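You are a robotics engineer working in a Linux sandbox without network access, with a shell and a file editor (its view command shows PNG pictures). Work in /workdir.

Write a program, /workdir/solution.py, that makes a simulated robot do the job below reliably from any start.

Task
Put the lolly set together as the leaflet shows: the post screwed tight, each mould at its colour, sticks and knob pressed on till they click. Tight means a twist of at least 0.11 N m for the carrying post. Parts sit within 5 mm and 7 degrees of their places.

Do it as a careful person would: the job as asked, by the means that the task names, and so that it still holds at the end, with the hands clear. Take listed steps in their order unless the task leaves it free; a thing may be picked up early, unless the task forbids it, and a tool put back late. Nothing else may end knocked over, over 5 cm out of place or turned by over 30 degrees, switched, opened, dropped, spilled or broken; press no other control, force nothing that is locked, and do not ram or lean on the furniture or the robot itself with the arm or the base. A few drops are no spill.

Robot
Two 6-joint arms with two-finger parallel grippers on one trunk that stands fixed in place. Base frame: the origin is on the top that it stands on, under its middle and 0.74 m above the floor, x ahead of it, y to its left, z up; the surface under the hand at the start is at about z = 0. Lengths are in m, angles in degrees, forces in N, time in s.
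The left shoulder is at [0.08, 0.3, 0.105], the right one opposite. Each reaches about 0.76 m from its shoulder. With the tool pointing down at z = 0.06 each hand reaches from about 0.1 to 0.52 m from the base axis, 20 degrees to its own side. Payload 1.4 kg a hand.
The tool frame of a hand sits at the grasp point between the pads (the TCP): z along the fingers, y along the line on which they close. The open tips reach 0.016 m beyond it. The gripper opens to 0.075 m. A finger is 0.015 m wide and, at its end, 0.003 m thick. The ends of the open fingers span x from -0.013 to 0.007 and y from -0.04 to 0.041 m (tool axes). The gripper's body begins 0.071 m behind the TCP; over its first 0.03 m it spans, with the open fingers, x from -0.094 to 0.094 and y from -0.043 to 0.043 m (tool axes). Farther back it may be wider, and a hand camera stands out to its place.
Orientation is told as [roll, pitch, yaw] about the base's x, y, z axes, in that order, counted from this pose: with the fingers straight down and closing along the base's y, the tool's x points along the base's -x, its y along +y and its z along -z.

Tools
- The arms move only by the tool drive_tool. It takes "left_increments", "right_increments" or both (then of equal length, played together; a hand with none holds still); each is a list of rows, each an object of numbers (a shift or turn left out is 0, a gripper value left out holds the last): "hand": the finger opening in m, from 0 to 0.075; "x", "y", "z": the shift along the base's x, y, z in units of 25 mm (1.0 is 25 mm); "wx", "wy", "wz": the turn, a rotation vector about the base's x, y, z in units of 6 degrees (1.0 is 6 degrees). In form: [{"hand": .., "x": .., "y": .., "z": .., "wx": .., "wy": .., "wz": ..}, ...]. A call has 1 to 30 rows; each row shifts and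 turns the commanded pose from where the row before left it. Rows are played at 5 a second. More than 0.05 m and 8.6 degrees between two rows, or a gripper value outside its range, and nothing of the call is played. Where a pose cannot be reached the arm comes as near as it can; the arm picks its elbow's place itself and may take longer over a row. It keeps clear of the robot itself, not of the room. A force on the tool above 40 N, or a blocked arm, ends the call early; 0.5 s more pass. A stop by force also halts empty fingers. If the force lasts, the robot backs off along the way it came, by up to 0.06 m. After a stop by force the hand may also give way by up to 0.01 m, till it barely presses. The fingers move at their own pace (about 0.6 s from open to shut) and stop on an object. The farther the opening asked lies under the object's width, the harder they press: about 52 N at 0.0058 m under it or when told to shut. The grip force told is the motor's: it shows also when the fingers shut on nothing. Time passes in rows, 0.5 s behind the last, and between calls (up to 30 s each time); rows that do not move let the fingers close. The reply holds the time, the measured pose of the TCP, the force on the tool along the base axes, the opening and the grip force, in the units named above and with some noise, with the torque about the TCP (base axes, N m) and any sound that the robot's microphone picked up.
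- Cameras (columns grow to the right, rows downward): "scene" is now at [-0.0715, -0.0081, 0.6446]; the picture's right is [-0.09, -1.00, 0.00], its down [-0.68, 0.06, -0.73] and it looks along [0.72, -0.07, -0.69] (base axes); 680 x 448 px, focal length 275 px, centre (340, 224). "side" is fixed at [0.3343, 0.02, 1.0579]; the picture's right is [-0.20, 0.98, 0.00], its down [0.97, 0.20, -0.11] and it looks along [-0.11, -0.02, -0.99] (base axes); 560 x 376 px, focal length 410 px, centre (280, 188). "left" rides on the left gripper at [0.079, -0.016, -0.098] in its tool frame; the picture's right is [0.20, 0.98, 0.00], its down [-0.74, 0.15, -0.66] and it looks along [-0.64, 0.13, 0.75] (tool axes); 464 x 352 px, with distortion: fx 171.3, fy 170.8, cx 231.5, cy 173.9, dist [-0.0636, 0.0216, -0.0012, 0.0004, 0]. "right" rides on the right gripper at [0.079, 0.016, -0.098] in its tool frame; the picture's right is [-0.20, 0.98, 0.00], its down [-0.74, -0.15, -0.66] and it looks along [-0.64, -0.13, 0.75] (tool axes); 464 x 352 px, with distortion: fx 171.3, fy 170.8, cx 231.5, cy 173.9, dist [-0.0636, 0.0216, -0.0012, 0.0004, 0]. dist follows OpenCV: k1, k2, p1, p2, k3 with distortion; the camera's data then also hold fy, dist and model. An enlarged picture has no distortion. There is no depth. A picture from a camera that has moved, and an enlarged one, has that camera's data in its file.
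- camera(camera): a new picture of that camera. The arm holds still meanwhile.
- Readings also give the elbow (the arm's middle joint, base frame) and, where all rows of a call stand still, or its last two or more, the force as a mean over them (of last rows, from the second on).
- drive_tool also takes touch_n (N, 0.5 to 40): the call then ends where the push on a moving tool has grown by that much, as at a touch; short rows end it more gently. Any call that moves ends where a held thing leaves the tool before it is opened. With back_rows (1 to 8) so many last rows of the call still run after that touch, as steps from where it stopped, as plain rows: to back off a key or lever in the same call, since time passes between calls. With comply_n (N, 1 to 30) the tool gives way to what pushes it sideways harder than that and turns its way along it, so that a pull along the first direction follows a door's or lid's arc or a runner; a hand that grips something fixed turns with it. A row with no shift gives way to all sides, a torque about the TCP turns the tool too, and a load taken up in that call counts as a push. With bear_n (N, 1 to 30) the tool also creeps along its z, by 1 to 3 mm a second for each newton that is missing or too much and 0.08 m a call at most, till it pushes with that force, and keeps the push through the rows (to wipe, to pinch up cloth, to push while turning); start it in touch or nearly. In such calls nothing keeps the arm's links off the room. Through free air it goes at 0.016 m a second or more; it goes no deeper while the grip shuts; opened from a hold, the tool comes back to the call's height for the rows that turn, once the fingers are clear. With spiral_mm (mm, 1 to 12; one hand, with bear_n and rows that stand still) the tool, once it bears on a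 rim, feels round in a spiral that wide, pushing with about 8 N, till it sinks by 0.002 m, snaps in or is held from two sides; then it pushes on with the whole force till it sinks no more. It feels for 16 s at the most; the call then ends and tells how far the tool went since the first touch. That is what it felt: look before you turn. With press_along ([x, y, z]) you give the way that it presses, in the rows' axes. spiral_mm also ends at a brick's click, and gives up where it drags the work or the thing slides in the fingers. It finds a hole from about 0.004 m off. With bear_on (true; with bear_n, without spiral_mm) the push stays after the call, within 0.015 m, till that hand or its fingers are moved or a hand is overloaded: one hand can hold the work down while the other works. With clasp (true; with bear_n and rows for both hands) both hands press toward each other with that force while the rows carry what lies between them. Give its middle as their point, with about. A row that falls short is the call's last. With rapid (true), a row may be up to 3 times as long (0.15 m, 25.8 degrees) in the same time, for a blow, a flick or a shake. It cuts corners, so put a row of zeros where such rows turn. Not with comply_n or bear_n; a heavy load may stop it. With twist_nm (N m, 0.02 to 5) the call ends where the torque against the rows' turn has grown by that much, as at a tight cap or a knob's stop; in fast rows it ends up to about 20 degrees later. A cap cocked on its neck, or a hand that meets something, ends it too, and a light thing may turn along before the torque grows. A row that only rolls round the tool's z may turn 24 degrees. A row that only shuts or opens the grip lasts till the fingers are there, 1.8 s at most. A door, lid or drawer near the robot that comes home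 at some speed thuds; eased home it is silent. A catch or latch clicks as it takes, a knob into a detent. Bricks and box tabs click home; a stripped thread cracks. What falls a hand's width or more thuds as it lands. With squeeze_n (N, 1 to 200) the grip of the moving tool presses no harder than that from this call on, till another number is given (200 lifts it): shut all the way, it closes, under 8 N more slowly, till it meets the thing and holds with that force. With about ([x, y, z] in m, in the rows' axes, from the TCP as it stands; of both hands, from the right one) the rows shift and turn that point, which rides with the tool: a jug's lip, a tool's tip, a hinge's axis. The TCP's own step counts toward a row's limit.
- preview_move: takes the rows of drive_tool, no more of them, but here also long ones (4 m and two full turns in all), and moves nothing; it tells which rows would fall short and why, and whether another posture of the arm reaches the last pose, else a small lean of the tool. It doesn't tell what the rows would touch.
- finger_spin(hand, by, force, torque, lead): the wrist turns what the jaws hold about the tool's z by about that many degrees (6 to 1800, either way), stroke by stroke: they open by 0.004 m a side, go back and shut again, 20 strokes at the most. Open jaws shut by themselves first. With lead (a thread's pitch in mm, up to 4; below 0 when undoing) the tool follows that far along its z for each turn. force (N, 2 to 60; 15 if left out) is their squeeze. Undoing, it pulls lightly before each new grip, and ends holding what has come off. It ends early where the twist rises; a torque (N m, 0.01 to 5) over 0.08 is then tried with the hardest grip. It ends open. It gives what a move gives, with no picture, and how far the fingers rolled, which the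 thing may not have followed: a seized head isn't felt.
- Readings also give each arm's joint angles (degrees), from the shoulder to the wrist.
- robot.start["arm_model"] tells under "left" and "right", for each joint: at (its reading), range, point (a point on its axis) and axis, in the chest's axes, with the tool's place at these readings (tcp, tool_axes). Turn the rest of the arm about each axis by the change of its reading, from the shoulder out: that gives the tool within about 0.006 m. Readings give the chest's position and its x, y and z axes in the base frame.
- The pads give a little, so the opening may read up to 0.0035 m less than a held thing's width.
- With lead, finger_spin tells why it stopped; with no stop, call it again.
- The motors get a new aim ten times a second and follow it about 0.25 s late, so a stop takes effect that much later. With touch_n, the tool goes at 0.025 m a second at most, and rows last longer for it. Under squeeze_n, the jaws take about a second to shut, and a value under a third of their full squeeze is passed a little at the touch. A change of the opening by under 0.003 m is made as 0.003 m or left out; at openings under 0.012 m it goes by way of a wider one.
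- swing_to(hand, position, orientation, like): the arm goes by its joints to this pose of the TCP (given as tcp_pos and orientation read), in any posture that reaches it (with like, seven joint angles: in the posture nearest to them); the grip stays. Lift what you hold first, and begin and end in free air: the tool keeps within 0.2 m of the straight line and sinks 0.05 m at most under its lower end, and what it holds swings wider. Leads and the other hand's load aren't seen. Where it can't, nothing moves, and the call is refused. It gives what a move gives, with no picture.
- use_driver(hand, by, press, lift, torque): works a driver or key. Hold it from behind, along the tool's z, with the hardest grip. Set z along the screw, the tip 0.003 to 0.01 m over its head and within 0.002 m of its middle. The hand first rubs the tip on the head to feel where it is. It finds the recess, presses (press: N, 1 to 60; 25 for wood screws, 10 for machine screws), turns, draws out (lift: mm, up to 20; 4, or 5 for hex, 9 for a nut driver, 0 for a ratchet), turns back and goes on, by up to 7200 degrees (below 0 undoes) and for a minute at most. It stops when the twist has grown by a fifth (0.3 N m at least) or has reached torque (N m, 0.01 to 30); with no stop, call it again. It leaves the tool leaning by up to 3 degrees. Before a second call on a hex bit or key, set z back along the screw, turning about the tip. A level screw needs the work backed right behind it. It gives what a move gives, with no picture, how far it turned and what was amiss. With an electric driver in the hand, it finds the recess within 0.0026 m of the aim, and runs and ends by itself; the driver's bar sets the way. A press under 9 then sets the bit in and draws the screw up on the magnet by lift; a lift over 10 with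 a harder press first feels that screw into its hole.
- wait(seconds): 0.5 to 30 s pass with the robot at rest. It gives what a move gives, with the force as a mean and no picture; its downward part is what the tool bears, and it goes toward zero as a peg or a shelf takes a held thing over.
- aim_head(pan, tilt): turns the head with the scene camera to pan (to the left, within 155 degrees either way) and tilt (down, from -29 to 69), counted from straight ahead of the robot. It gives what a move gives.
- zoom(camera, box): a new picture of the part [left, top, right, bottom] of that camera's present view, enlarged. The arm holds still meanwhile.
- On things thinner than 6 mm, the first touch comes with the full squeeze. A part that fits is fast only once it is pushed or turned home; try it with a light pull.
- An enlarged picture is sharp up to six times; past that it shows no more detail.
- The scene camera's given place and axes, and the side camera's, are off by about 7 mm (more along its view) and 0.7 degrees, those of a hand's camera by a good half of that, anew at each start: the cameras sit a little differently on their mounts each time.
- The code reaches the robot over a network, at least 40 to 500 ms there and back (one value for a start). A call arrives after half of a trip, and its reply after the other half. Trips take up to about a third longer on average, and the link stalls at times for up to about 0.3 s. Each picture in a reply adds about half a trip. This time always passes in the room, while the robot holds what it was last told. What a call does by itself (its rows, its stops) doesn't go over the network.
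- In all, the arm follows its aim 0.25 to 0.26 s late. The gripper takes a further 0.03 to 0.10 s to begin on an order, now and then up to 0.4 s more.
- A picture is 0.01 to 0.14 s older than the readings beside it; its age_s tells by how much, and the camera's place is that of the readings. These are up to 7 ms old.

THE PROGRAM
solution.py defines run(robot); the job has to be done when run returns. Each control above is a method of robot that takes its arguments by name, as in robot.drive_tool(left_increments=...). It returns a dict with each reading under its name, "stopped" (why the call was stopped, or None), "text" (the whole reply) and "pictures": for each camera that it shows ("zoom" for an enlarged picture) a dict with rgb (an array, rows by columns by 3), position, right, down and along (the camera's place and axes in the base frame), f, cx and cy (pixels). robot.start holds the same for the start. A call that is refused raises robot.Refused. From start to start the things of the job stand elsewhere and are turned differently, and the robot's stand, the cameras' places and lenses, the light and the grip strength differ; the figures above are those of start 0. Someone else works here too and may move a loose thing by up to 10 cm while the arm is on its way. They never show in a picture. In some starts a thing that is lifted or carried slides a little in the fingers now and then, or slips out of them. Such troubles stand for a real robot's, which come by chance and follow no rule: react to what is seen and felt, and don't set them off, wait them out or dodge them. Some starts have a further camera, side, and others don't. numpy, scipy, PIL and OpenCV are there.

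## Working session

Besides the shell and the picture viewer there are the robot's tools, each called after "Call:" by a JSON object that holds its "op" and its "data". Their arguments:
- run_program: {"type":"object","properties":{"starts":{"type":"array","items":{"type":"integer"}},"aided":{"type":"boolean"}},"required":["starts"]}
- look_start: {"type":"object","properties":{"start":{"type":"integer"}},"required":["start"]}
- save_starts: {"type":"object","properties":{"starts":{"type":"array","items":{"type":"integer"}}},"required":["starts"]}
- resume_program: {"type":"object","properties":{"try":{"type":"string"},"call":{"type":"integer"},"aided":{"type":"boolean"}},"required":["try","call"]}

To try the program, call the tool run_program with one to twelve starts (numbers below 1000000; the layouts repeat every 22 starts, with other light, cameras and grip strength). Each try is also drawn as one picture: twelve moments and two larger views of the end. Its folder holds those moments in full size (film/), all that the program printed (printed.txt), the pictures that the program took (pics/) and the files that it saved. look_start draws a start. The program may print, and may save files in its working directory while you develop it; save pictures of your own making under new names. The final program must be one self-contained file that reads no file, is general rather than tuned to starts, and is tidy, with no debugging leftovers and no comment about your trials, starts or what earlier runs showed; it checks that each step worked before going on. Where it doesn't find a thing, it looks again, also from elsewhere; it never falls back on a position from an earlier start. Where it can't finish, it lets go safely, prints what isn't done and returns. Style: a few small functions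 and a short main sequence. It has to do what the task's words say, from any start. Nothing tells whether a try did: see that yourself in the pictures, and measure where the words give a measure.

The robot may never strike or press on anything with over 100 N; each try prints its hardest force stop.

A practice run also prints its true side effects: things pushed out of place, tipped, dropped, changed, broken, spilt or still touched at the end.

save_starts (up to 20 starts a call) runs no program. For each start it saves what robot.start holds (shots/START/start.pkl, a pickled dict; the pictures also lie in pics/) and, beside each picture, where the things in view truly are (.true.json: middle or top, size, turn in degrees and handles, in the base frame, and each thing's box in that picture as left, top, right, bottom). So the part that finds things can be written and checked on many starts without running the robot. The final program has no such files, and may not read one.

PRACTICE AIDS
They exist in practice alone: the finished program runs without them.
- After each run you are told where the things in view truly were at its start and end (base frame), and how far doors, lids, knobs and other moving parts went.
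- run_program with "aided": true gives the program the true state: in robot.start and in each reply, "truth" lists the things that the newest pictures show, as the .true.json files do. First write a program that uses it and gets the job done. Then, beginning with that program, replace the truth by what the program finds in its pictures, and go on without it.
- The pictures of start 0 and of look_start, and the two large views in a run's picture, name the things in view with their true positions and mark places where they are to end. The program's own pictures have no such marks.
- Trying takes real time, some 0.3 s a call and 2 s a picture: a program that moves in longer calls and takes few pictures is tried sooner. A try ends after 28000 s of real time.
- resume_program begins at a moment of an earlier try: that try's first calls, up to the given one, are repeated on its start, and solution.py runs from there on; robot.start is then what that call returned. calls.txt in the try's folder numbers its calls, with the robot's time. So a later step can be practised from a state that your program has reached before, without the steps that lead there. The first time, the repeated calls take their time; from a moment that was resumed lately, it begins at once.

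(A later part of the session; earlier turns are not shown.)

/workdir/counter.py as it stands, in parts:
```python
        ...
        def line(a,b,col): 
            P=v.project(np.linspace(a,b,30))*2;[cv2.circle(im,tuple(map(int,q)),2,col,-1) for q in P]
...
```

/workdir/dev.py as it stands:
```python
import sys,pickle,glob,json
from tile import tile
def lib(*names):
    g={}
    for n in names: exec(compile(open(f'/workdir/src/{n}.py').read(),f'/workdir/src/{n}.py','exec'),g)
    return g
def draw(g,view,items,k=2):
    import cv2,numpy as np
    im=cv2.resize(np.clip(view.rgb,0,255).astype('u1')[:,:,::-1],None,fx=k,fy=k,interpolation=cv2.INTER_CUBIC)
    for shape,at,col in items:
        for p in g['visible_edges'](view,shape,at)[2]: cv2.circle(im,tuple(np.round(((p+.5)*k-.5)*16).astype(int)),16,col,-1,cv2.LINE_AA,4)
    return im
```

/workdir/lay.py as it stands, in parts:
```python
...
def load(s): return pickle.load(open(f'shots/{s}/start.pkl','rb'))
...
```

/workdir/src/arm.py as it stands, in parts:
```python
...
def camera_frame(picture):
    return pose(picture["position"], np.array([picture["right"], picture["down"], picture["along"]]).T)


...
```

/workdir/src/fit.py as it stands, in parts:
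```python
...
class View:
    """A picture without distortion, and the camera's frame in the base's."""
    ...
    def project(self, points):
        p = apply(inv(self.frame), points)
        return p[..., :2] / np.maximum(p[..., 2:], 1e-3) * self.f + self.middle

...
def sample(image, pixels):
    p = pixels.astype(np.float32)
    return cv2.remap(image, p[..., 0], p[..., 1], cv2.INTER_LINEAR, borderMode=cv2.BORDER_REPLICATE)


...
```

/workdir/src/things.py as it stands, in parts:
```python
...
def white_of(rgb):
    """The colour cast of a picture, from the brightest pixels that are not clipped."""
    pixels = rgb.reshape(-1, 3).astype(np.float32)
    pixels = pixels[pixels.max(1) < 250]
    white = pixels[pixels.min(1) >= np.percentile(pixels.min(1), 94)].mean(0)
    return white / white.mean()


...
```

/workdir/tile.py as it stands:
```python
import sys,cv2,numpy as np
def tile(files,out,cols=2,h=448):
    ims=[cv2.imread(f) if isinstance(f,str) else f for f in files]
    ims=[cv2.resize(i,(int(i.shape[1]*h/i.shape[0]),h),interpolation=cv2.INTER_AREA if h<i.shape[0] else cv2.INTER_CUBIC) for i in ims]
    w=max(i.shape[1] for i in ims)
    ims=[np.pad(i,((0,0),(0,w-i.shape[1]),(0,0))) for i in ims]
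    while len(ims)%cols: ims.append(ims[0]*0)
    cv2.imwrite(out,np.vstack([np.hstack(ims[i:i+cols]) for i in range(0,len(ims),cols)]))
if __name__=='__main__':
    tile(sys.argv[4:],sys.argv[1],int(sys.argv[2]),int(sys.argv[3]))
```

```bash
cd /workdir; cat src/skills.py src/main.py
```

```text
# ---------------------------------------------------------------- handling the parts


def first_good(fits):
    """The first of the fits that is clearly good, or else the best one."""
    best = None
    for found in fits:
        best = found if best is None or found.merit() > best.merit() + 0.07 else best
        if best.share > 0.75:
            break
    return best


def sight(cell, arm, name, slack, search=0.008):
    """Look with a hand's camera where a thing exactly is, and note that unless the thing is hidden."""
    at, shape = cell.things[name], SHAPES[name]
    view, pivot = arm.look(apply(at, shape.corners), 0.03 if name == "stand" else 0.25), pose(apply(at, shape.centre))
    found = first_good(fit_thing(cell, view, name, pivot @ turn("z", yaw) @ inv(pivot) @ at, slack, search)
                       for yaw in (0, -7, 7, -14, 14))
    if not found.hidden():
        if found.share < 0.45:
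            raise Trouble("the %s is not where it was" % name)
        cell.place(name, found.at)


def sight_held(cell, arm):
    """Look how the part lies in the fingers."""
    name, tool = arm.holds, arm.tool()
    view = arm.look(apply(tool @ arm.held, SHAPES[name].corners), 0.25)
    found = first_good(fit_thing(cell, view, name, tool @ turn("y", lean) @ arm.held, (3, 0.5, 3, 0.7, 4, 0.7), search, tool)
                       for search in (0.004, 0.015) for lean in (0, -10, 10, -22, 22, -40, 40))
    if not found.hidden():
        if found.share < 0.45:
            raise Trouble("the %s has shifted in the fingers" % name)
        arm.held = inv(tool) @ found.at


def hover(cell, arm, tool):
    travel(cell, arm, arm.need(tool))
    arm.settle(tool, 0.003)


def take(cell, name, option):
    """Come down on a part and close the fingers on it."""
    arm, grip, lift = option.arm, option.grip, kind_of(name).lift_at(cell.things[name])

    def tool(height):
        return raised(cell.things[name] @ option.hold, height)

    arm.grip(min(arm.width(), grip.width + PLAY))
    hover(cell, arm, tool(lift))
    arm.grip(grip.width + PLAY)
    sight(cell, arm, name, (5, 5, 1.5, 1.5, 1.5, 6), 0.012)
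    arm.slide(tool(lift), shake=1)
    arm.slide(tool(0), shake=0.8)
    sight(cell, arm, name, (1.5, 1.5, 1, 0.5, 0.5, 2), 0.004)
    arm.settle(tool(0), 0.0015)
    arm.grip(0)
    if abs(arm.width() - grip.width + 0.001) > 0.004:
        raise Trouble("the fingers missed the %s" % name)
    arm.holds, arm.span = name, grip.width
    arm.held = inv(min(grip.tools, key=lambda hold: np.abs(hold - option.hold).sum()))


def lift_out(cell, arm):
    """Lift the part that the fingers have closed on."""
    name = arm.holds
    above = raised(arm.tool(arm.aim), kind_of(name).lift_at(cell.things[name]))
    arm.slide(above, shake=0.7, push=0)
    arm.settle(above, 0.004)
    sight_held(cell, arm)


def let_go(cell, arm):
    """Open the fingers, rise off the part and look at it."""
    name, tool = arm.holds, arm.tool()
    cell.things[name], arm.holds = tool @ arm.held, None
    arm.play([arm.joints()] * 3, push=0)
    arm.grip(arm.span + PLAY)
    above = raised(tool, kind_of(name).lift_at(cell.things[name]))
    arm.slide(above, shake=0.5)
    arm.settle(above, 0.004)
    sight(cell, arm, name, (3, 3, 2, 3, 3, 4))


def held_option(arm):
    """The grip in which an arm holds its part, as it has turned out."""
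    return Option(0, arm, Grip(inv(arm.held), kind_of(arm.holds).copies, arm.span, 0), inv(arm.held))


def turn_for(cell, arm, at, push=0):
    """Choose which way round the held part goes to a pose. False if the arm cannot bring it there."""
    best = best_hold(cell.room(arm), kind_of(arm.holds), held_option(arm).grip, at, push=push, spare=0)
    if best:
        arm.held = inv(best[1])
    return bool(best)


def lower(cell, arm, at, entry):
    """Lower the held part from straight above to a pose, taking aim before it gets to the entry. Gives how high it stays."""
    def tool(height):
        return raised(at, height) @ inv(arm.held)

    arm.slide(tool(kind_of(arm.holds).lift_at(at)), shake=1)
    arm.slide(tool(entry + 0.007), shake=1)
    arm.settle(tool(entry + 0.007), 0.0008)
    arm.slide(tool(max(entry - 0.006, 0)), pace=0.002, shake=0.8)
    arm.slide(tool(0), pace=0.003, shake=0.8)
    arm.slide(tool(0), shake=0.7, push=2.5)
    return arm.tool()[2, 3] - tool(0)[2, 3]


def set_down(cell, arm):
    """Put the held part down at a waystation, to be taken in another grip."""
    kind = kind_of(arm.holds)
    at, _ = best_waystation(cell, arm.holds, [held_option(arm)], spare=0)
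    turn_for(cell, arm, at)
    hover(cell, arm, raised(at, kind.lift_at(at)) @ inv(arm.held))
    sight_held(cell, arm)
    if tilt_of(at) < 30 and at[2, 3] > 0.002:
        rack = cell.things[kind.rack]
        sight(cell, arm, kind.rack, (3, 3, 1, 0.2, 0.2, 1.5), 0.005)
        at = cell.things[kind.rack] @ inv(rack) @ at
    if lower(cell, arm, at, kind.entry) > 0.008:
        raise Trouble("the %s does not come down where it should" % arm.holds)
    let_go(cell, arm)


def press_home(arm):
    """Push straight down, harder and harder, till the held part clicks."""
    tool = arm.tool()
    for push in range(4, kind_of(arm.holds).push + 1, 4):
        if not arm.clicked:
            arm.slide(tool, shake=0.6, push=push)
    arm.slide(arm.tool(), shake=0.5, push=0)
    return arm.clicked


def insert(cell, arm):
    """Bring the held part over its seat, aim by eye, lower it in and, if the grip allows, press it home."""
    name, kind = arm.holds, kind_of(arm.holds)
    host = SEATS[name][0]
    hover(cell, arm, raised(seat_of(name, cell.things), kind.lift) @ inv(arm.held))
    sight_held(cell, arm)
    cell.place("stand", cell.things["stand"])
    sight(cell, arm, host, {"stand": (4, 4, 1, 0.2, 0.2, 2), "post": (2, 2, 0.2, 0.2, 0.2, 4)}.get(host, (2, 2, 0.3, 1, 1, 2)))
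    arm.clicked = False
    if lower(cell, arm, seat_of(name, cell.things), kind.entry) > kind.loose and not arm.clicked:
        raise Trouble("the %s does not go into its seat" % name)
    fast = not kind.push or (name != "post" and pressing(kind, held_option(arm).grip) and press_home(arm)) or arm.clicked
    cell.seated.append(name)
    cell.fast |= {name} if fast else set()
    let_go(cell, arm)
    if not cell.at_seat(name):
        raise Trouble("the %s has not stayed in its seat" % name)


def stroke_range(cell, arm, turned):
    """From and to which angles the hand can turn about the post; they lie a whole number of its flats apart."""
    def reach(sign):
        angles = itertools.takewhile(lambda a: rate(cell.room(arm), turned(a), arm.span, 0, KINDS["post"].push) is not None,
                                     range(15 * sign, 76 * sign, 15 * sign))
        return ([0] + list(angles))[-1]

    high, low = reach(1), reach(-1)
    length = min((high - low) // 45 * 45, 90)
    if not length:
        raise Trouble("there is no room to turn the post")
    end = 15 * ((high + low - length) // 30)
    return end + length, end


def screw_tight(cell, arm):
    """Turn the post clockwise, stroke by stroke, till the twist is well above what is asked."""
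    axis, tool, angle, twists = pose(cell.things["post"][:3, 3]), arm.tool(arm.aim), 0, [0]

    def turned(degrees):
        return axis @ turn("z", degrees) @ inv(axis) @ tool

    start, end = stroke_range(cell, arm, turned)
    for _ in range(1800 // (start - end)):
        arm.slide(turned(angle), shake=0.6, push=KINDS["post"].push)
        while angle > end:
            angle = max(end, angle - (22.5 if twists[-1] < 0.14 else 4))
            arm.follow([turned(angle + 1), turned(angle)], pace=0.012)
            twists.append(arm.reply[arm.side + "_moment"][2])
            if min(twists[-2:]) > 0.28 or min(twists[-6:]) > 0.2:
                return True
        arm.play([arm.aim] * 3, push=0)
        tool = raised(tool, min(0, arm.tool()[2, 3] - tool[2, 3]) / 2)
        arm.grip(arm.span + PLAY)
        arm.follow([turned(a) for a in range(end + 15, start + 1, 15)], pace=0.02)
        angle = start
        arm.settle(turned(angle), 0.0025)
        arm.grip(0)
        if abs(arm.width() - arm.span) > 0.004:
            raise Trouble("the fingers missed the post")
    return False


def fasten(cell, name):
    """Take hold of a part that stands loose in its seat, and screw or press it home."""
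    option = next(iter(fastening_options(cell, name, cell.things)), None)
    if option is None:
        raise Trouble("no hand can get at the %s to fasten it" % name)
    arm = option.arm
    take(cell, name, option)
    arm.clicked = False
    fast = screw_tight(cell, arm) if name == "post" else press_home(arm)
    cell.fast |= {name} if fast else set()
    let_go(cell, arm)
    sight(cell, arm, "stand", (6, 6, 1, 0.2, 0.2, 6), 0.015)


def carry_stand(cell, goal):
    """Carry the stand by its knob to a pose, just above the table, in as many strokes as it takes."""
    for _ in range(6):
        path = Floor(cell).path(goal)
        if len(path) < 3:
            return
        option, poses = longest_stroke(cell, path)
        arm = option.arm
        take(cell, "knob", option)
        handle = inv(poses[0]) @ arm.tool(arm.aim)
        arm.slide(raised(poses[0] @ handle, CARRY_LIFT), pace=0.002, shake=0.6, push=-2.5)
        arm.follow([raised(at @ handle, CARRY_LIFT) for at in poses[1:]], pace=0.008, shake=0.5)
        arm.slide(poses[-1] @ handle, pace=0.003, shake=0.5, push=0)
        cell.place("stand", poses[-1])
        let_go(cell, arm)
        sight(cell, arm, "stand", (6, 6, 1, 0.2, 0.2, 5), 0.015)

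# ---------------------------------------------------------------- the job


def rise(cell):
    """Bring the hands up from their start and out of the scene camera's view."""
    for arm in cell.arms:
        arm.slide(pose(arm.tool()[:3, 3] + (-0.02, 0, 0.08)) @ turn("y", -25) @ DOWN, pace=0.012)
        arm.swing(arm.need(shift(0.3, arm.base[1, 3], 0.28) @ turn("y", -35) @ DOWN))
        arm.swing(arm.park)


def free_hand(cell, arm):
    """After a mishap: keep a loose part that is still well held, let go of anything else, and rise clear."""
    if np.abs(arm.aim - arm.park).max() <= 3 and not arm.holds:
        return
    arm.play([arm.joints()] * 3, push=0)
    if arm.holds in cell.seated or abs(arm.width() - arm.span) > 0.005:
        arm.holds = None
    if not arm.holds:
        arm.grip(max(arm.width(), arm.span) + PLAY * (arm.reply[arm.side + "_grasp_force"] > 3))
    tool = arm.tool()
    for height in (0.075, 0.05, 0.025):
        if all(arm.solve(raised(tool, height * k), 0) is not None for k in (0.5, 1)):
            return arm.slide(raised(tool, height), shake=0.5)


def get_bearings(cell):
    """Find all things anew, measure the arms if that is still to do, and see which parts are in their seats."""
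    for arm in cell.arms:
        free_hand(cell, arm)
    survey(cell)
    for arm in cell.arms:
        if not arm.calibrated:
            calibrate(cell, arm)
    for name in ORDER:
        if name not in cell.things and not cell.holder(name):
            cell.things[name] = look_around(cell, name)
    cell.seated = [name for name in ORDER if not cell.holder(name) and cell.at_seat(name)]
    cell.fast = {name for name in cell.seated if name in cell.fast or not kind_of(name).push}


def fetch(cell, name):
    """Bring the stand to where this step's parts go on best, and pick the part up."""
    step = next(step for step in STEPS if name in step)
    goal = best_station(cell, [other for other in step if other not in cell.seated]) if "knob" in cell.fast else None
    if goal is not None:
        carry_stand(cell, goal)
    choices = options(cell, name, cell.things[name], cell.things)
    option = to_seat(cell, name, choices, cell.things) or best_waystation(cell, name, choices)[1]
    take(cell, name, option)
    lift_out(cell, option.arm)


def deliver(cell, arm):
    name, kind = arm.holds, kind_of(arm.holds)
    if not still_there(cell, cell.head.look(apply(cell.things["stand"], STAND.corners)), "stand"):
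        raise Trouble("the stand has moved")
    if turn_for(cell, arm, seat_of(name, cell.things), pressing(kind, held_option(arm).grip)):
        insert(cell, arm)
    else:
        set_down(cell, arm)


def put_on(cell, name):
    """Get a part fast in its seat, from wherever it is."""
    for _ in range(9):
        if name in cell.fast:
            return
        holder = next((arm for arm in cell.arms if arm.holds), None)
        if holder:
            deliver(cell, holder) if holder.holds == name else set_down(cell, holder)
        elif name in cell.seated:
            fasten(cell, name)
        else:
            fetch(cell, name)
    raise Trouble("the %s does not get home" % name)


def assemble(cell):
    """Work through the leaflet, looking at everything anew at the start, after each mishap and at the end."""
    for _ in range(20):
        try:
            get_bearings(cell)
            if cell.fast == set(ORDER):
                return
            for name in ORDER:
                put_on(cell, name)
        except Trouble as trouble:
            print("Looking again, because", trouble)


def stand_down(cell):
    """Put down what is still held and bring the hands clear."""
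    for arm in cell.arms:
        try:
            free_hand(cell, arm)
            if arm.holds:
                set_down(cell, arm)
            park(cell, arm)
        except Trouble as trouble:
            print("The %s arm stays where it is, because %s" % (arm.side, trouble))


def run(robot):
    cell = Cell(robot)
    rise(cell)
    cell.head = Head(robot)
    assemble(cell)
    stand_down(cell)
    missing = [name for name in ORDER if name not in cell.fast]
    print("Not done: " + ", ".join(missing) if missing else "The lolly set is put together.")
```

```bash
cd /workdir; cat src/devkit.py src/expkit.py; cat mock.py; cat ed.py
```

```text
# ---- dev only
import pickle,time,builtins,os
np.set_printoptions(precision=2,suppress=True,linewidth=220)
_LOG=open('log.txt','w');_T={'t':0,'n':0,'pics':0}
def log(*a): _LOG.write('%6.1f #%d '%(_T['t'],_T['n'])+' '.join(str(x) for x in a)+'\n');_LOG.flush()
def P(t): return '(%.1f %.1f %.1f y%.1f t%.1f)'%(*t[:3,3]*1000,yaw_of(t),tilt_of(t))
def D(a,b): d=step_between(a,b);return '[%.1f %.1f %.1f | %.1f %.1f %.1f]'%(*d[:3]*1000,*np.degrees(d[3:]))
TRUTH={}
def true_name(n): return {'lolly stand':'stand','carrying post':'post','ball knob':'knob','tall drainer':'tall rack','low drainer':'low rack'}.get(n,n.replace(' lolly',''))
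def true_pose(t):
    n=true_name(t['name']);c=pose(t['centre'])@turn('z',t['yaw'])
    if 'stick' in n: return c@turn('x',t['tilt'] if t['tilt']>45 else 0)@shift(z=.0085)
    if n=='knob': return c@shift(z=-.0225)
    return c@shift(z=-t['size'][2]/2)
def note_truth(r):
    for t in r.get('truth') or []:
        if true_name(t['name']) in SHAPES: TRUTH[true_name(t['name'])]=true_pose(t);TRUTH['raw '+true_name(t['name'])]=t
class Spy:
    def __init__(s,robot): s.robot,s.start,s.Refused=robot,robot.start,robot.Refused;note_truth(robot.start)
    def __getattr__(s,k):
        def call(**kw):
            r=getattr(s.robot,k)(**kw);_T['n']+=1;_T['t']=r.get('time',_T['t']);note_truth(r)
            extra={a:b for a,b in r.items() if not a.startswith(('left_','right_','chest','head','left joints','right joints','taken','stop')) and 'times;' not in a and a not in('text','time','pictures','truth','stopped')}
            if k!='preview_move' and (r.get('stopped') or extra): log('  REPLY',k,r.get('stopped'),extra)
            return r
        return call
def overlay(view,items,k=1):
    im=np.ascontiguousarray(np.clip(view.rgb,0,255).astype('u1')[:,:,::-1])
    if k>1: im=cv2.resize(im,None,fx=k,fy=k,interpolation=cv2.INTER_CUBIC)
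    for shape,at,col in items:
        for p in visible_edges(view,shape,at)[2]: cv2.circle(im,tuple(np.round(((p+.5)*k-.5)*16).astype(int)),10,col,-1,cv2.LINE_AA,4)
    return im
def save(tag,im):
    _T['pics']+=1;cv2.imwrite('d%03d_%s.jpg'%(_T['pics'],tag.replace(' ','_')),im,[1,88]);return _T['pics']
def tool_at(p,yaw=0,tilt=0): return pose(p)@turn('z',yaw)@turn('y',-tilt)@DOWN
def st(a): r=a.reply;return 'F%s M%s dq%s w%.1f'%(np.array(r.get(a.side+'_mean force',r[a.side+'_wrist_force'])),np.array(r[a.side+'_moment']),inverse(a.base,a.order)-a.joints(),a.width()*1000)
def raw(n): t=TRUTH['raw '+n];return t['centre'],t['yaw'],t['tilt']
import traceback
_fit_thing=fit_thing;LAST=[]
def fit_thing(cell,view,name,at,slack,search=0.008,pivot=None):
    f=_fit_thing(cell,view,name,at,slack,search,pivot);LAST.append((view,name,at,slack,search,pivot,f,list(view.blockers)));return f
def report(tag,rec,keep=False):
    view,name,at,slack,search,pivot,f,bl=rec;view.blockers=bl;shape=SHAPES[name];c=pose(shape.centre);tr=TRUTH.get(name)
    n=save(tag+' '+name,overlay(view,[(shape,at,(255,0,0)),(shape,f.at,(0,0,255))],2 if view.size[0]<500 else 1))
    log('fit',tag,name,'pic',n,'share %.2f n %d/%d'%(f.share,f.count,f.shown),'moved',D(at@c,f.at@c),'vs truth',D(tr@c,f.at@c) if tr is not None else '')
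    if keep or f.share<.7: pickle.dump(dict(rgb=view.rgb.astype('f2'),f=view.f,middle=view.middle,frame=view.frame,tag=name,guess=at,at=f.at,truth=tr,slack=slack,pivot=pivot,search=search,
        blockers=[([k for k,v in globals().items() if v is b[0]][0],)+b[1:] for b in bl]),open('v%03d.pkl'%n,'wb'))
_first_good=first_good
def first_good(fits):
    LAST.clear();f=_first_good(fits);report('hand%d'%len(LAST),next(r for r in LAST if r[6] is f));return f
_still=still_there
def still_there(cell,view,name):
    ok=_still(cell,view,name);f=LAST[-1][6]
    if not ok or f.share<.65: report('still=%s'%ok,LAST[-1])
    return ok
_locate=locate
def locate(cell,camera,wide,name):
    LAST.clear();t=time.time();at=_locate(cell,camera,wide,name)
    if at is None:
        log('LOCATE failed',name,len(LAST),P(TRUTH[name]) if name in TRUTH else '');save('lost '+name,overlay(wide,[]))
        if LAST: report('lost',max(LAST,key=lambda r:r[6].merit()),True)
    else: report('locate %.1fs'%(time.time()-t),next(r for r in LAST if r[6].at is at))
    return at
def show(x):
    if isinstance(x,Option): return '%s tilt%.0f w%.0f cost%.1f'%(x.arm.side,tilt_of(x.hold@DOWN),x.grip.width*1000,x.cost)
    if isinstance(x,Arm): return x.side+':'+str(x.holds)
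    if isinstance(x,np.ndarray) and x.shape==(4,4): return P(x)
    if isinstance(x,(Cell,dict)): return ''
    if isinstance(x,(list,tuple)): return '['+' '.join(show(v) for v in x[:3])+']'
    if isinstance(x,float): return '%.4f'%x
    return str(x)[:40]
def traced(fn):
    def g(*a,**k):
        log('>',fn.__name__.upper(),*[show(x) for x in a]);t=time.time()
        try: r=fn(*a,**k)
        except Trouble as e:
            if not hasattr(e,'seen'): e.seen=1;log('TROUBLE in',fn.__name__,e)
            raise
        if r is not None: log('<',fn.__name__,show(r),'%.1fs'%(time.time()-t))
        return r
    return g
for _n in 'take let_go lower set_down press_home insert screw_tight stroke_range fasten carry_stand free_hand get_bearings fetch deliver best_station best_waystation look_around calibrate longest_stroke'.split(): globals()[_n]=traced(globals()[_n])
_follow=Arm.follow
def follow(s,tools,**k):
    _follow(s,tools,**k);log('  slid',s.side[0],'z%.0f'%(tools[-1][2,3]*1000),D(tools[-1],s.tool()),st(s),'push %.0f'%s.push)
Arm.follow=follow
_route=Room.route
def route(s,*a):
    t=time.time();w=_route(s,*a);log('  route',s.arm.side[0],len(w),'%.1fs'%(time.time()-t),w[-1].round());return w
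Room.route=route
_gb=get_bearings;LIMIT=[7];SURVEY_ONLY=False
def get_bearings(cell):
    LIMIT[0]-=1
    if LIMIT[0]<0: raise KeyboardInterrupt
    if SURVEY_ONLY: survey(cell);raise KeyboardInterrupt
    _gb(cell);log('seated',len(cell.seated),'fast',len(cell.fast),'errors',*[a.errors for a in cell.arms if LIMIT[0]==5])
_run=run
def run(robot):
    t=time.time()
    try: _run(Spy(robot))
    except KeyboardInterrupt: print('too many troubles')
    except Exception: log(traceback.format_exc());print('CRASH',traceback.format_exc()[-300:])
    log('END real %.0fs'%(time.time()-t))
"""Kinematic stand-in for the robot: exercises planning and skills offline (no pictures)."""
from dev import *
from lay import truth,load
import numpy as np,cv2,time,sys,types,copy,traceback
g=lib('kin','fit','things','arm','room','grips','cell','survey','calibrate','plan','skills','main');globals().update(g)
src=open('src/devkit.py').read();exec(src[src.index('def true_name'):src.index('def note_truth')])
def P(t): return '(%.0f %.0f y%.0f t%.0f)'%(*t[:2,3]*1000,yaw_of(t),tilt_of(t))
def things_of(s):
    T={}
    for k in (s,s+22):
        try: T.update({true_name(n):true_pose(t) for n,t in truth(k).items() if true_name(n) in SHAPES})
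        except FileNotFoundError: pass
    if 'low rack' not in T:
        L=[n for n in T if 'mould' in n and T[n][2,3]>.003];T['low rack']=rack_guesses({n:T[n] for n in L},'low rack')[0]
    return T
class Fake:
    Refused=KeyError
    def __init__(s,st): s.start=load(st);s.r={k:v for k,v in s.start.items() if k!='pictures'};s.t=0;s.want=0;s.turned=0;s.n=0
    def drive_tool(s,**kw):
        side=list(kw)[0].split('_')[0];rows=kw[side+'_increments'];arm=next(a for a in s.cell.arms if a.side==side);s.t+=.2*len(rows)+.8;s.n+=1
        assert 0<len(rows)<=30
        r=dict(s.r,stopped=None);t=forward(arm.base,arm.aim);r[side+'_tcp_pos']=t[:3,3];r[side+'_orientation']=Rotation.from_matrix(t[:3,:3]@DOWN[:3,:3].T).as_euler('xyz',degrees=True)
        if 'hand' in rows[0]: r[side+'_width']=rows[0]['hand'] or s.want
        if arm.holds=='post' and arm.push>5: s.turned-=sum(x.get('wz',0) for x in rows)*6
        r[side+'_moment']=[0,0,.05+.3*(s.turned>1050)];s.r=dict(r)
        if arm.push>15: r['heard']='snap'
        return r
def sim(s):
    robot=Fake(s);out=[];t0=time.time();T=things_of(s)
    def survey(cell):
        robot.cell=cell
        for a in cell.arms: g['park'](cell,a);a.calibrated=True
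        if not cell.things: cell.things=dict(T)
    def Cell2(r): c=Cell(r);robot.cell=c;return c
    def take2(cell,name,o):
        robot.want=o.grip.width;out.append('%s:%s%.0f'%(name[0]+name.split()[-1][0],o.arm.side[0],tilt_of(o.hold@DOWN)));take(cell,name,o)
    def carry2(cell,goal): out.append('|'+P(goal));carry_stand(cell,goal)
    def down2(cell,arm): n=arm.holds;set_down(cell,arm);out.append('via'+P(cell.things[n]))
    head=types.SimpleNamespace(look=lambda *a:None)
    g.update(survey=survey,Cell=Cell2,take=take2,carry_stand=carry2,set_down=down2,Head=lambda r:head,sight=lambda *a:None,sight_held=lambda *a:None,still_there=lambda *a:True,print=lambda *a:out.append('\n   '+' '.join(map(str,a))),
             ORDER=[n for n in ORDER if n in T],STEPS=[[n for n in st if n in T] for st in STEPS])
    try: g['run'](robot)
    except Exception: out.append(traceback.format_exc())
    print(s,'cpu %.0fs sim %.0fs calls %d'%(time.time()-t0,robot.t,robot.n),' '.join(out),flush=True)
if __name__=='__main__':
    for s in map(int,sys.argv[1:]): sim(s)
def sub(f,a,b):
    f='/workdir/src/'+f+'.py';s=open(f).read();assert s.count(a)==1,(f,s.count(a),a);open(f,'w').write(s.replace(a,b))
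def cut(f,a,z,b):
    """replace from marker a up to (not including) marker z"""
    f='/workdir/src/'+f+'.py';s=open(f).read();i=s.index(a);j=s.index(z,i) if z else len(s);open(f,'w').write(s[:i]+b+s[j:])
```

```bash
cd /workdir; cat counter.py; ls runs | tail -30; ls runs/020_start4 | head -20; ls runs/020_start4/pics | head; cat sv1.py; cat pl1.py; cat dev.py
```

```text
from dev import *
import numpy as np,cv2
g=lib('kin','fit','things','arm');globals().update(g)
ims=[]
for s in map(int,sys.argv[1:]):
    st=pickle.load(open(f'shots/{s}/start.pkl','rb'))
    for c in('scene','side'):
        if c not in st['pictures']: continue
        p=st['pictures'][c];v=View(p,camera_frame(p));im=cv2.resize(p['rgb'][:,:,::-1].copy(),None,fx=2,fy=2,interpolation=cv2.INTER_CUBIC)
        def line(a,b,col): 
            P=v.project(np.linspace(a,b,30))*2;[cv2.circle(im,tuple(map(int,q)),2,col,-1) for q in P]
        line((-.1,-.45,0),(.8,-.45,0),(0,0,255));line((-.1,.45,0),(.8,.45,0),(0,0,255))
        line((.15,-.5,.17),(.8,-.5,.17),(255,0,0));line((.15,-.5,.17),(.15,-.9,.17),(255,0,0))
        ims.append(im[:,im.shape[1]//2-100:] if c=='scene' else im)
tile(ims,'/tmp/a.png',4,520)
009_start1
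009_start9
010_start1
011_start9
012_start16
012_start9
013_start9
014_start1
015_start16
016_start16
017_start16
018_start1
018_start16
018_start9
019_start1
019_start16
019_start2
019_start9
020_start0
020_start10
020_start12
020_start2
020_start3
020_start4
020_start5
020_start7
021_start10
022_start10
023_start10
024_start10
calls.txt
d001_locate_2.2s_stand.jpg
d002_lost_low_rack.jpg
d003_lost_low_rack.jpg
d004_locate_1.7s_tall_rack.jpg
d005_locate_1.5s_post.jpg
d006_locate_6.4s_knob.jpg
d007_locate_1.3s_yellow_mould.jpg
d008_locate_1.2s_orange_mould.jpg
d009_locate_1.3s_red_mould.jpg
d010_locate_1.9s_yellow_stick.jpg
d011_locate_1.8s_orange_stick.jpg
d012_locate_1.7s_red_stick.jpg
d013_locate_1.4s_purple_mould.jpg
d014_locate_1.4s_blue_mould.jpg
d015_locate_1.3s_green_mould.jpg
d016_locate_1.8s_purple_stick.jpg
d017_locate_1.8s_blue_stick.jpg
d018_locate_2.0s_green_stick.jpg
d019_hand1_post.jpg
000_left.json
000_left.png
000_right.json
000_right.png
000_scene.json
000_scene.png
000_side.json
000_side.png
010_scene.json
010_scene.png
from sv0 import *
import time
g=lib('kin','fit','things','arm','room','grips','survey');globals().update(g)
np.set_printoptions(precision=1,suppress=True,linewidth=200)
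def P(t): return '(%.0f %.0f %.0f y%.0f t%.0f)'%(*t[:3,3]*1000,yaw_of(t),tilt_of(t))
def wide(s):
    p=pickle.load(open(f'runs/008_start{s}/views.pkl','rb'))[0]['pic'];return View(p,camera_frame(p),white_of(p['rgb']))
if __name__=='__main__':
  for s in (5,11,15,18):
    v=wide(s);T={true_name(n):true_pose(t) for n,t in truth(s).items() if true_name(n) in SHAPES}
    t=time.time();G=stand_guesses(v);print(s,'stand',P(T['stand']),[P(a) for a in G],'%.1f'%(time.time()-t));things={}
    for n in SEATS:
        t=time.time();G=coloured_guesses(v,n) if COLOURS[n] else knob_guesses(v);things[n]=G[0]
        bad=np.linalg.norm((G[0]-T[n])[:3,3])>.025
        if bad or n=='knob': print('  ',n,P(T[n]),[P(a) for a in G[:3]],len(G),'%.1f'%(time.time()-t))
    for r in ('low rack','tall rack'): print('  ',r,P(T[r]) if r in T else '',[P(a) for a in rack_guesses(things,r)[:3]])
from dev import *
from lay import truth,load
import numpy as np,cv2,time,sys,types
g=lib('kin','fit','things','arm','room','grips','cell','survey','calibrate','plan');globals().update(g)
src=open('src/devkit.py').read();exec(src[src.index('def true_name'):src.index('def note_truth')])
def P(t): return '(%.0f %.0f y%.0f t%.0f)'%(*t[:2,3]*1000,yaw_of(t),tilt_of(t))
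def make(s):
    cell=Cell(types.SimpleNamespace(start=load(s)));T={}
    for k in (s,s+22):
        try: T.update({true_name(n):true_pose(t) for n,t in truth(k).items() if true_name(n) in SHAPES})
        except FileNotFoundError: pass
    if 'low rack' not in T:
        L=[n for n in T if 'mould' in n and T[n][2,3]>.003];G=rack_guesses({n:T[n] for n in L},'low rack')[0];T['low rack']=G
    cell.things=T;return cell
def sim(s):
    cell=make(s);out=[];t0=time.time()
    for step in STEPS:
        step=[n for n in step if n in cell.things]
        if len(step)>1:
            goal=best_station(cell,step)
            if goal is not None:
                fl=Floor(cell);path=fl.path(goal);n=0;gap=min(fl.gaps[fl.nearest(p)] for p in path[1:])
                while len(path)>1: o,part=longest_stroke(cell,path);path=path[len(part)-1:];n+=1
                cell.place('stand',goal);out.append('| %s %dx g%.0f:'%(P(goal),n,gap*1000))
        for name in step:
            for k in range(4):
                ch=options(cell,name,cell.things[name],cell.things);seat=seat_of(name,cell.things);o=to_seat(cell,name,ch,cell.things)
                if o: break
                at,o=best_waystation(cell,name,ch);cell.things[name]=at;out.append('via%s%s'%(P(at),o.arm.side[0]))
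            else: out.append('FAIL')
            out.append('%s:%s%.0f/%.1f'%(name[0]+name.split()[-1][0],o.arm.side[0],tilt_of(o.hold@DOWN),o.cost))
            cell.things[name]=seat;cell.seated.append(name)
    print(s,'%.0fs'%(time.time()-t0),' '.join(out),flush=True)
if __name__=='__main__':
    for s in map(int,sys.argv[1:]):
        try: sim(s)
        except Trouble as e: print(s,'TROUBLE',e)
import sys,pickle,glob,json
from tile import tile
def lib(*names):
    g={}
    for n in names: exec(compile(open(f'/workdir/src/{n}.py').read(),f'/workdir/src/{n}.py','exec'),g)
    return g
def draw(g,view,items,k=2):
    import cv2,numpy as np
    im=cv2.resize(np.clip(view.rgb,0,255).astype('u1')[:,:,::-1],None,fx=k,fy=k,interpolation=cv2.INTER_CUBIC)
    for shape,at,col in items:
        for p in g['visible_edges'](view,shape,at)[2]: cv2.circle(im,tuple(np.round(((p+.5)*k-.5)*16).astype(int)),16,col,-1,cv2.LINE_AA,4)
    return im
```

```bash
cd /workdir; ls runs | head -40; ls runs/020_start4/pics | wc -l; ls runs/020_start4/pics | sed -n 1,40p | tr '\n' ' '; cat runs/020_start4/pics/011_zoom.json | head -c 900; echo; ls runs/008_start5
```

```text
003_start0
004_start11
005_start1
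006_start1
006_start9
007_start22
008_start11
008_start15
008_start18
008_start5
009_start1
009_start9
010_start1
011_start9
012_start16
012_start9
013_start9
014_start1
015_start16
016_start16
017_start16
018_start1
018_start16
018_start9
019_start1
019_start16
019_start2
019_start9
020_start0
020_start10
020_start12
020_start2
020_start3
020_start4
020_start5
020_start7
021_start10
022_start10
023_start10
024_start10
798
000_left.json 000_left.png 000_right.json 000_right.png 000_scene.json 000_scene.png 000_side.json 000_side.png 010_scene.json 010_scene.png 011_zoom.json 011_zoom.png 012_zoom.json 012_zoom.png 013_zoom.json 013_zoom.png 014_zoom.json 014_zoom.png 015_zoom.json 015_zoom.png 016_zoom.json 016_zoom.png 017_zoom.json 017_zoom.png 018_zoom.json 018_zoom.png 020_zoom.json 020_zoom.png 021_zoom.json 021_zoom.png 022_zoom.json 022_zoom.png 023_zoom.json 023_zoom.png 024_zoom.json 024_zoom.png 026_zoom.json 026_zoom.png 027_zoom.json 027_zoom.png {"position": [-0.0833, 0.0001, 0.6278], "right": [0.0009, -1.0, 0.0], "down": [-0.82, -0.0007, -0.5724], "along": [0.5724, 0.0005, -0.82], "f": 388.7, "cx": 324.7, "cy": 196.5, "age_s": 0.024}
calls.txt
film
film.png
pics
printed.txt
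solution.py
views.pkl
```

```bash
cd /workdir; cat > edge.py <<'E'
from dev import *
import numpy as np,cv2
g=lib('kin','fit','things','arm');globals().update(g)
ims=[]
for d in ['020_start%d'%s for s in (0,2,3,4,5,7,10,12)]:
    f=f'runs/{d}/pics/011_zoom';p=json.load(open(f+'.json'));p['rgb']=cv2.imread(f+'.png')[:,:,::-1];v=View(p,camera_frame(p),white_of(p['rgb']))
    x,y=np.meshgrid(np.arange(.6,0.0,-.002),np.arange(-.3,-.65,-.002),indexing='ij')
    top=sample(v.rgb,v.project(np.dstack([x,y,0*x])));im=np.clip(top,0,255).astype('u1')[:,:,::-1].copy()
    for k in range(0,175,25): cv2.line(im,(k,0),(k,6),(0,0,255),1)
    ims.append(im)
tile(ims,'/tmp/a.png',8,300)
E
python edge.py
```

```text
(no output)
```

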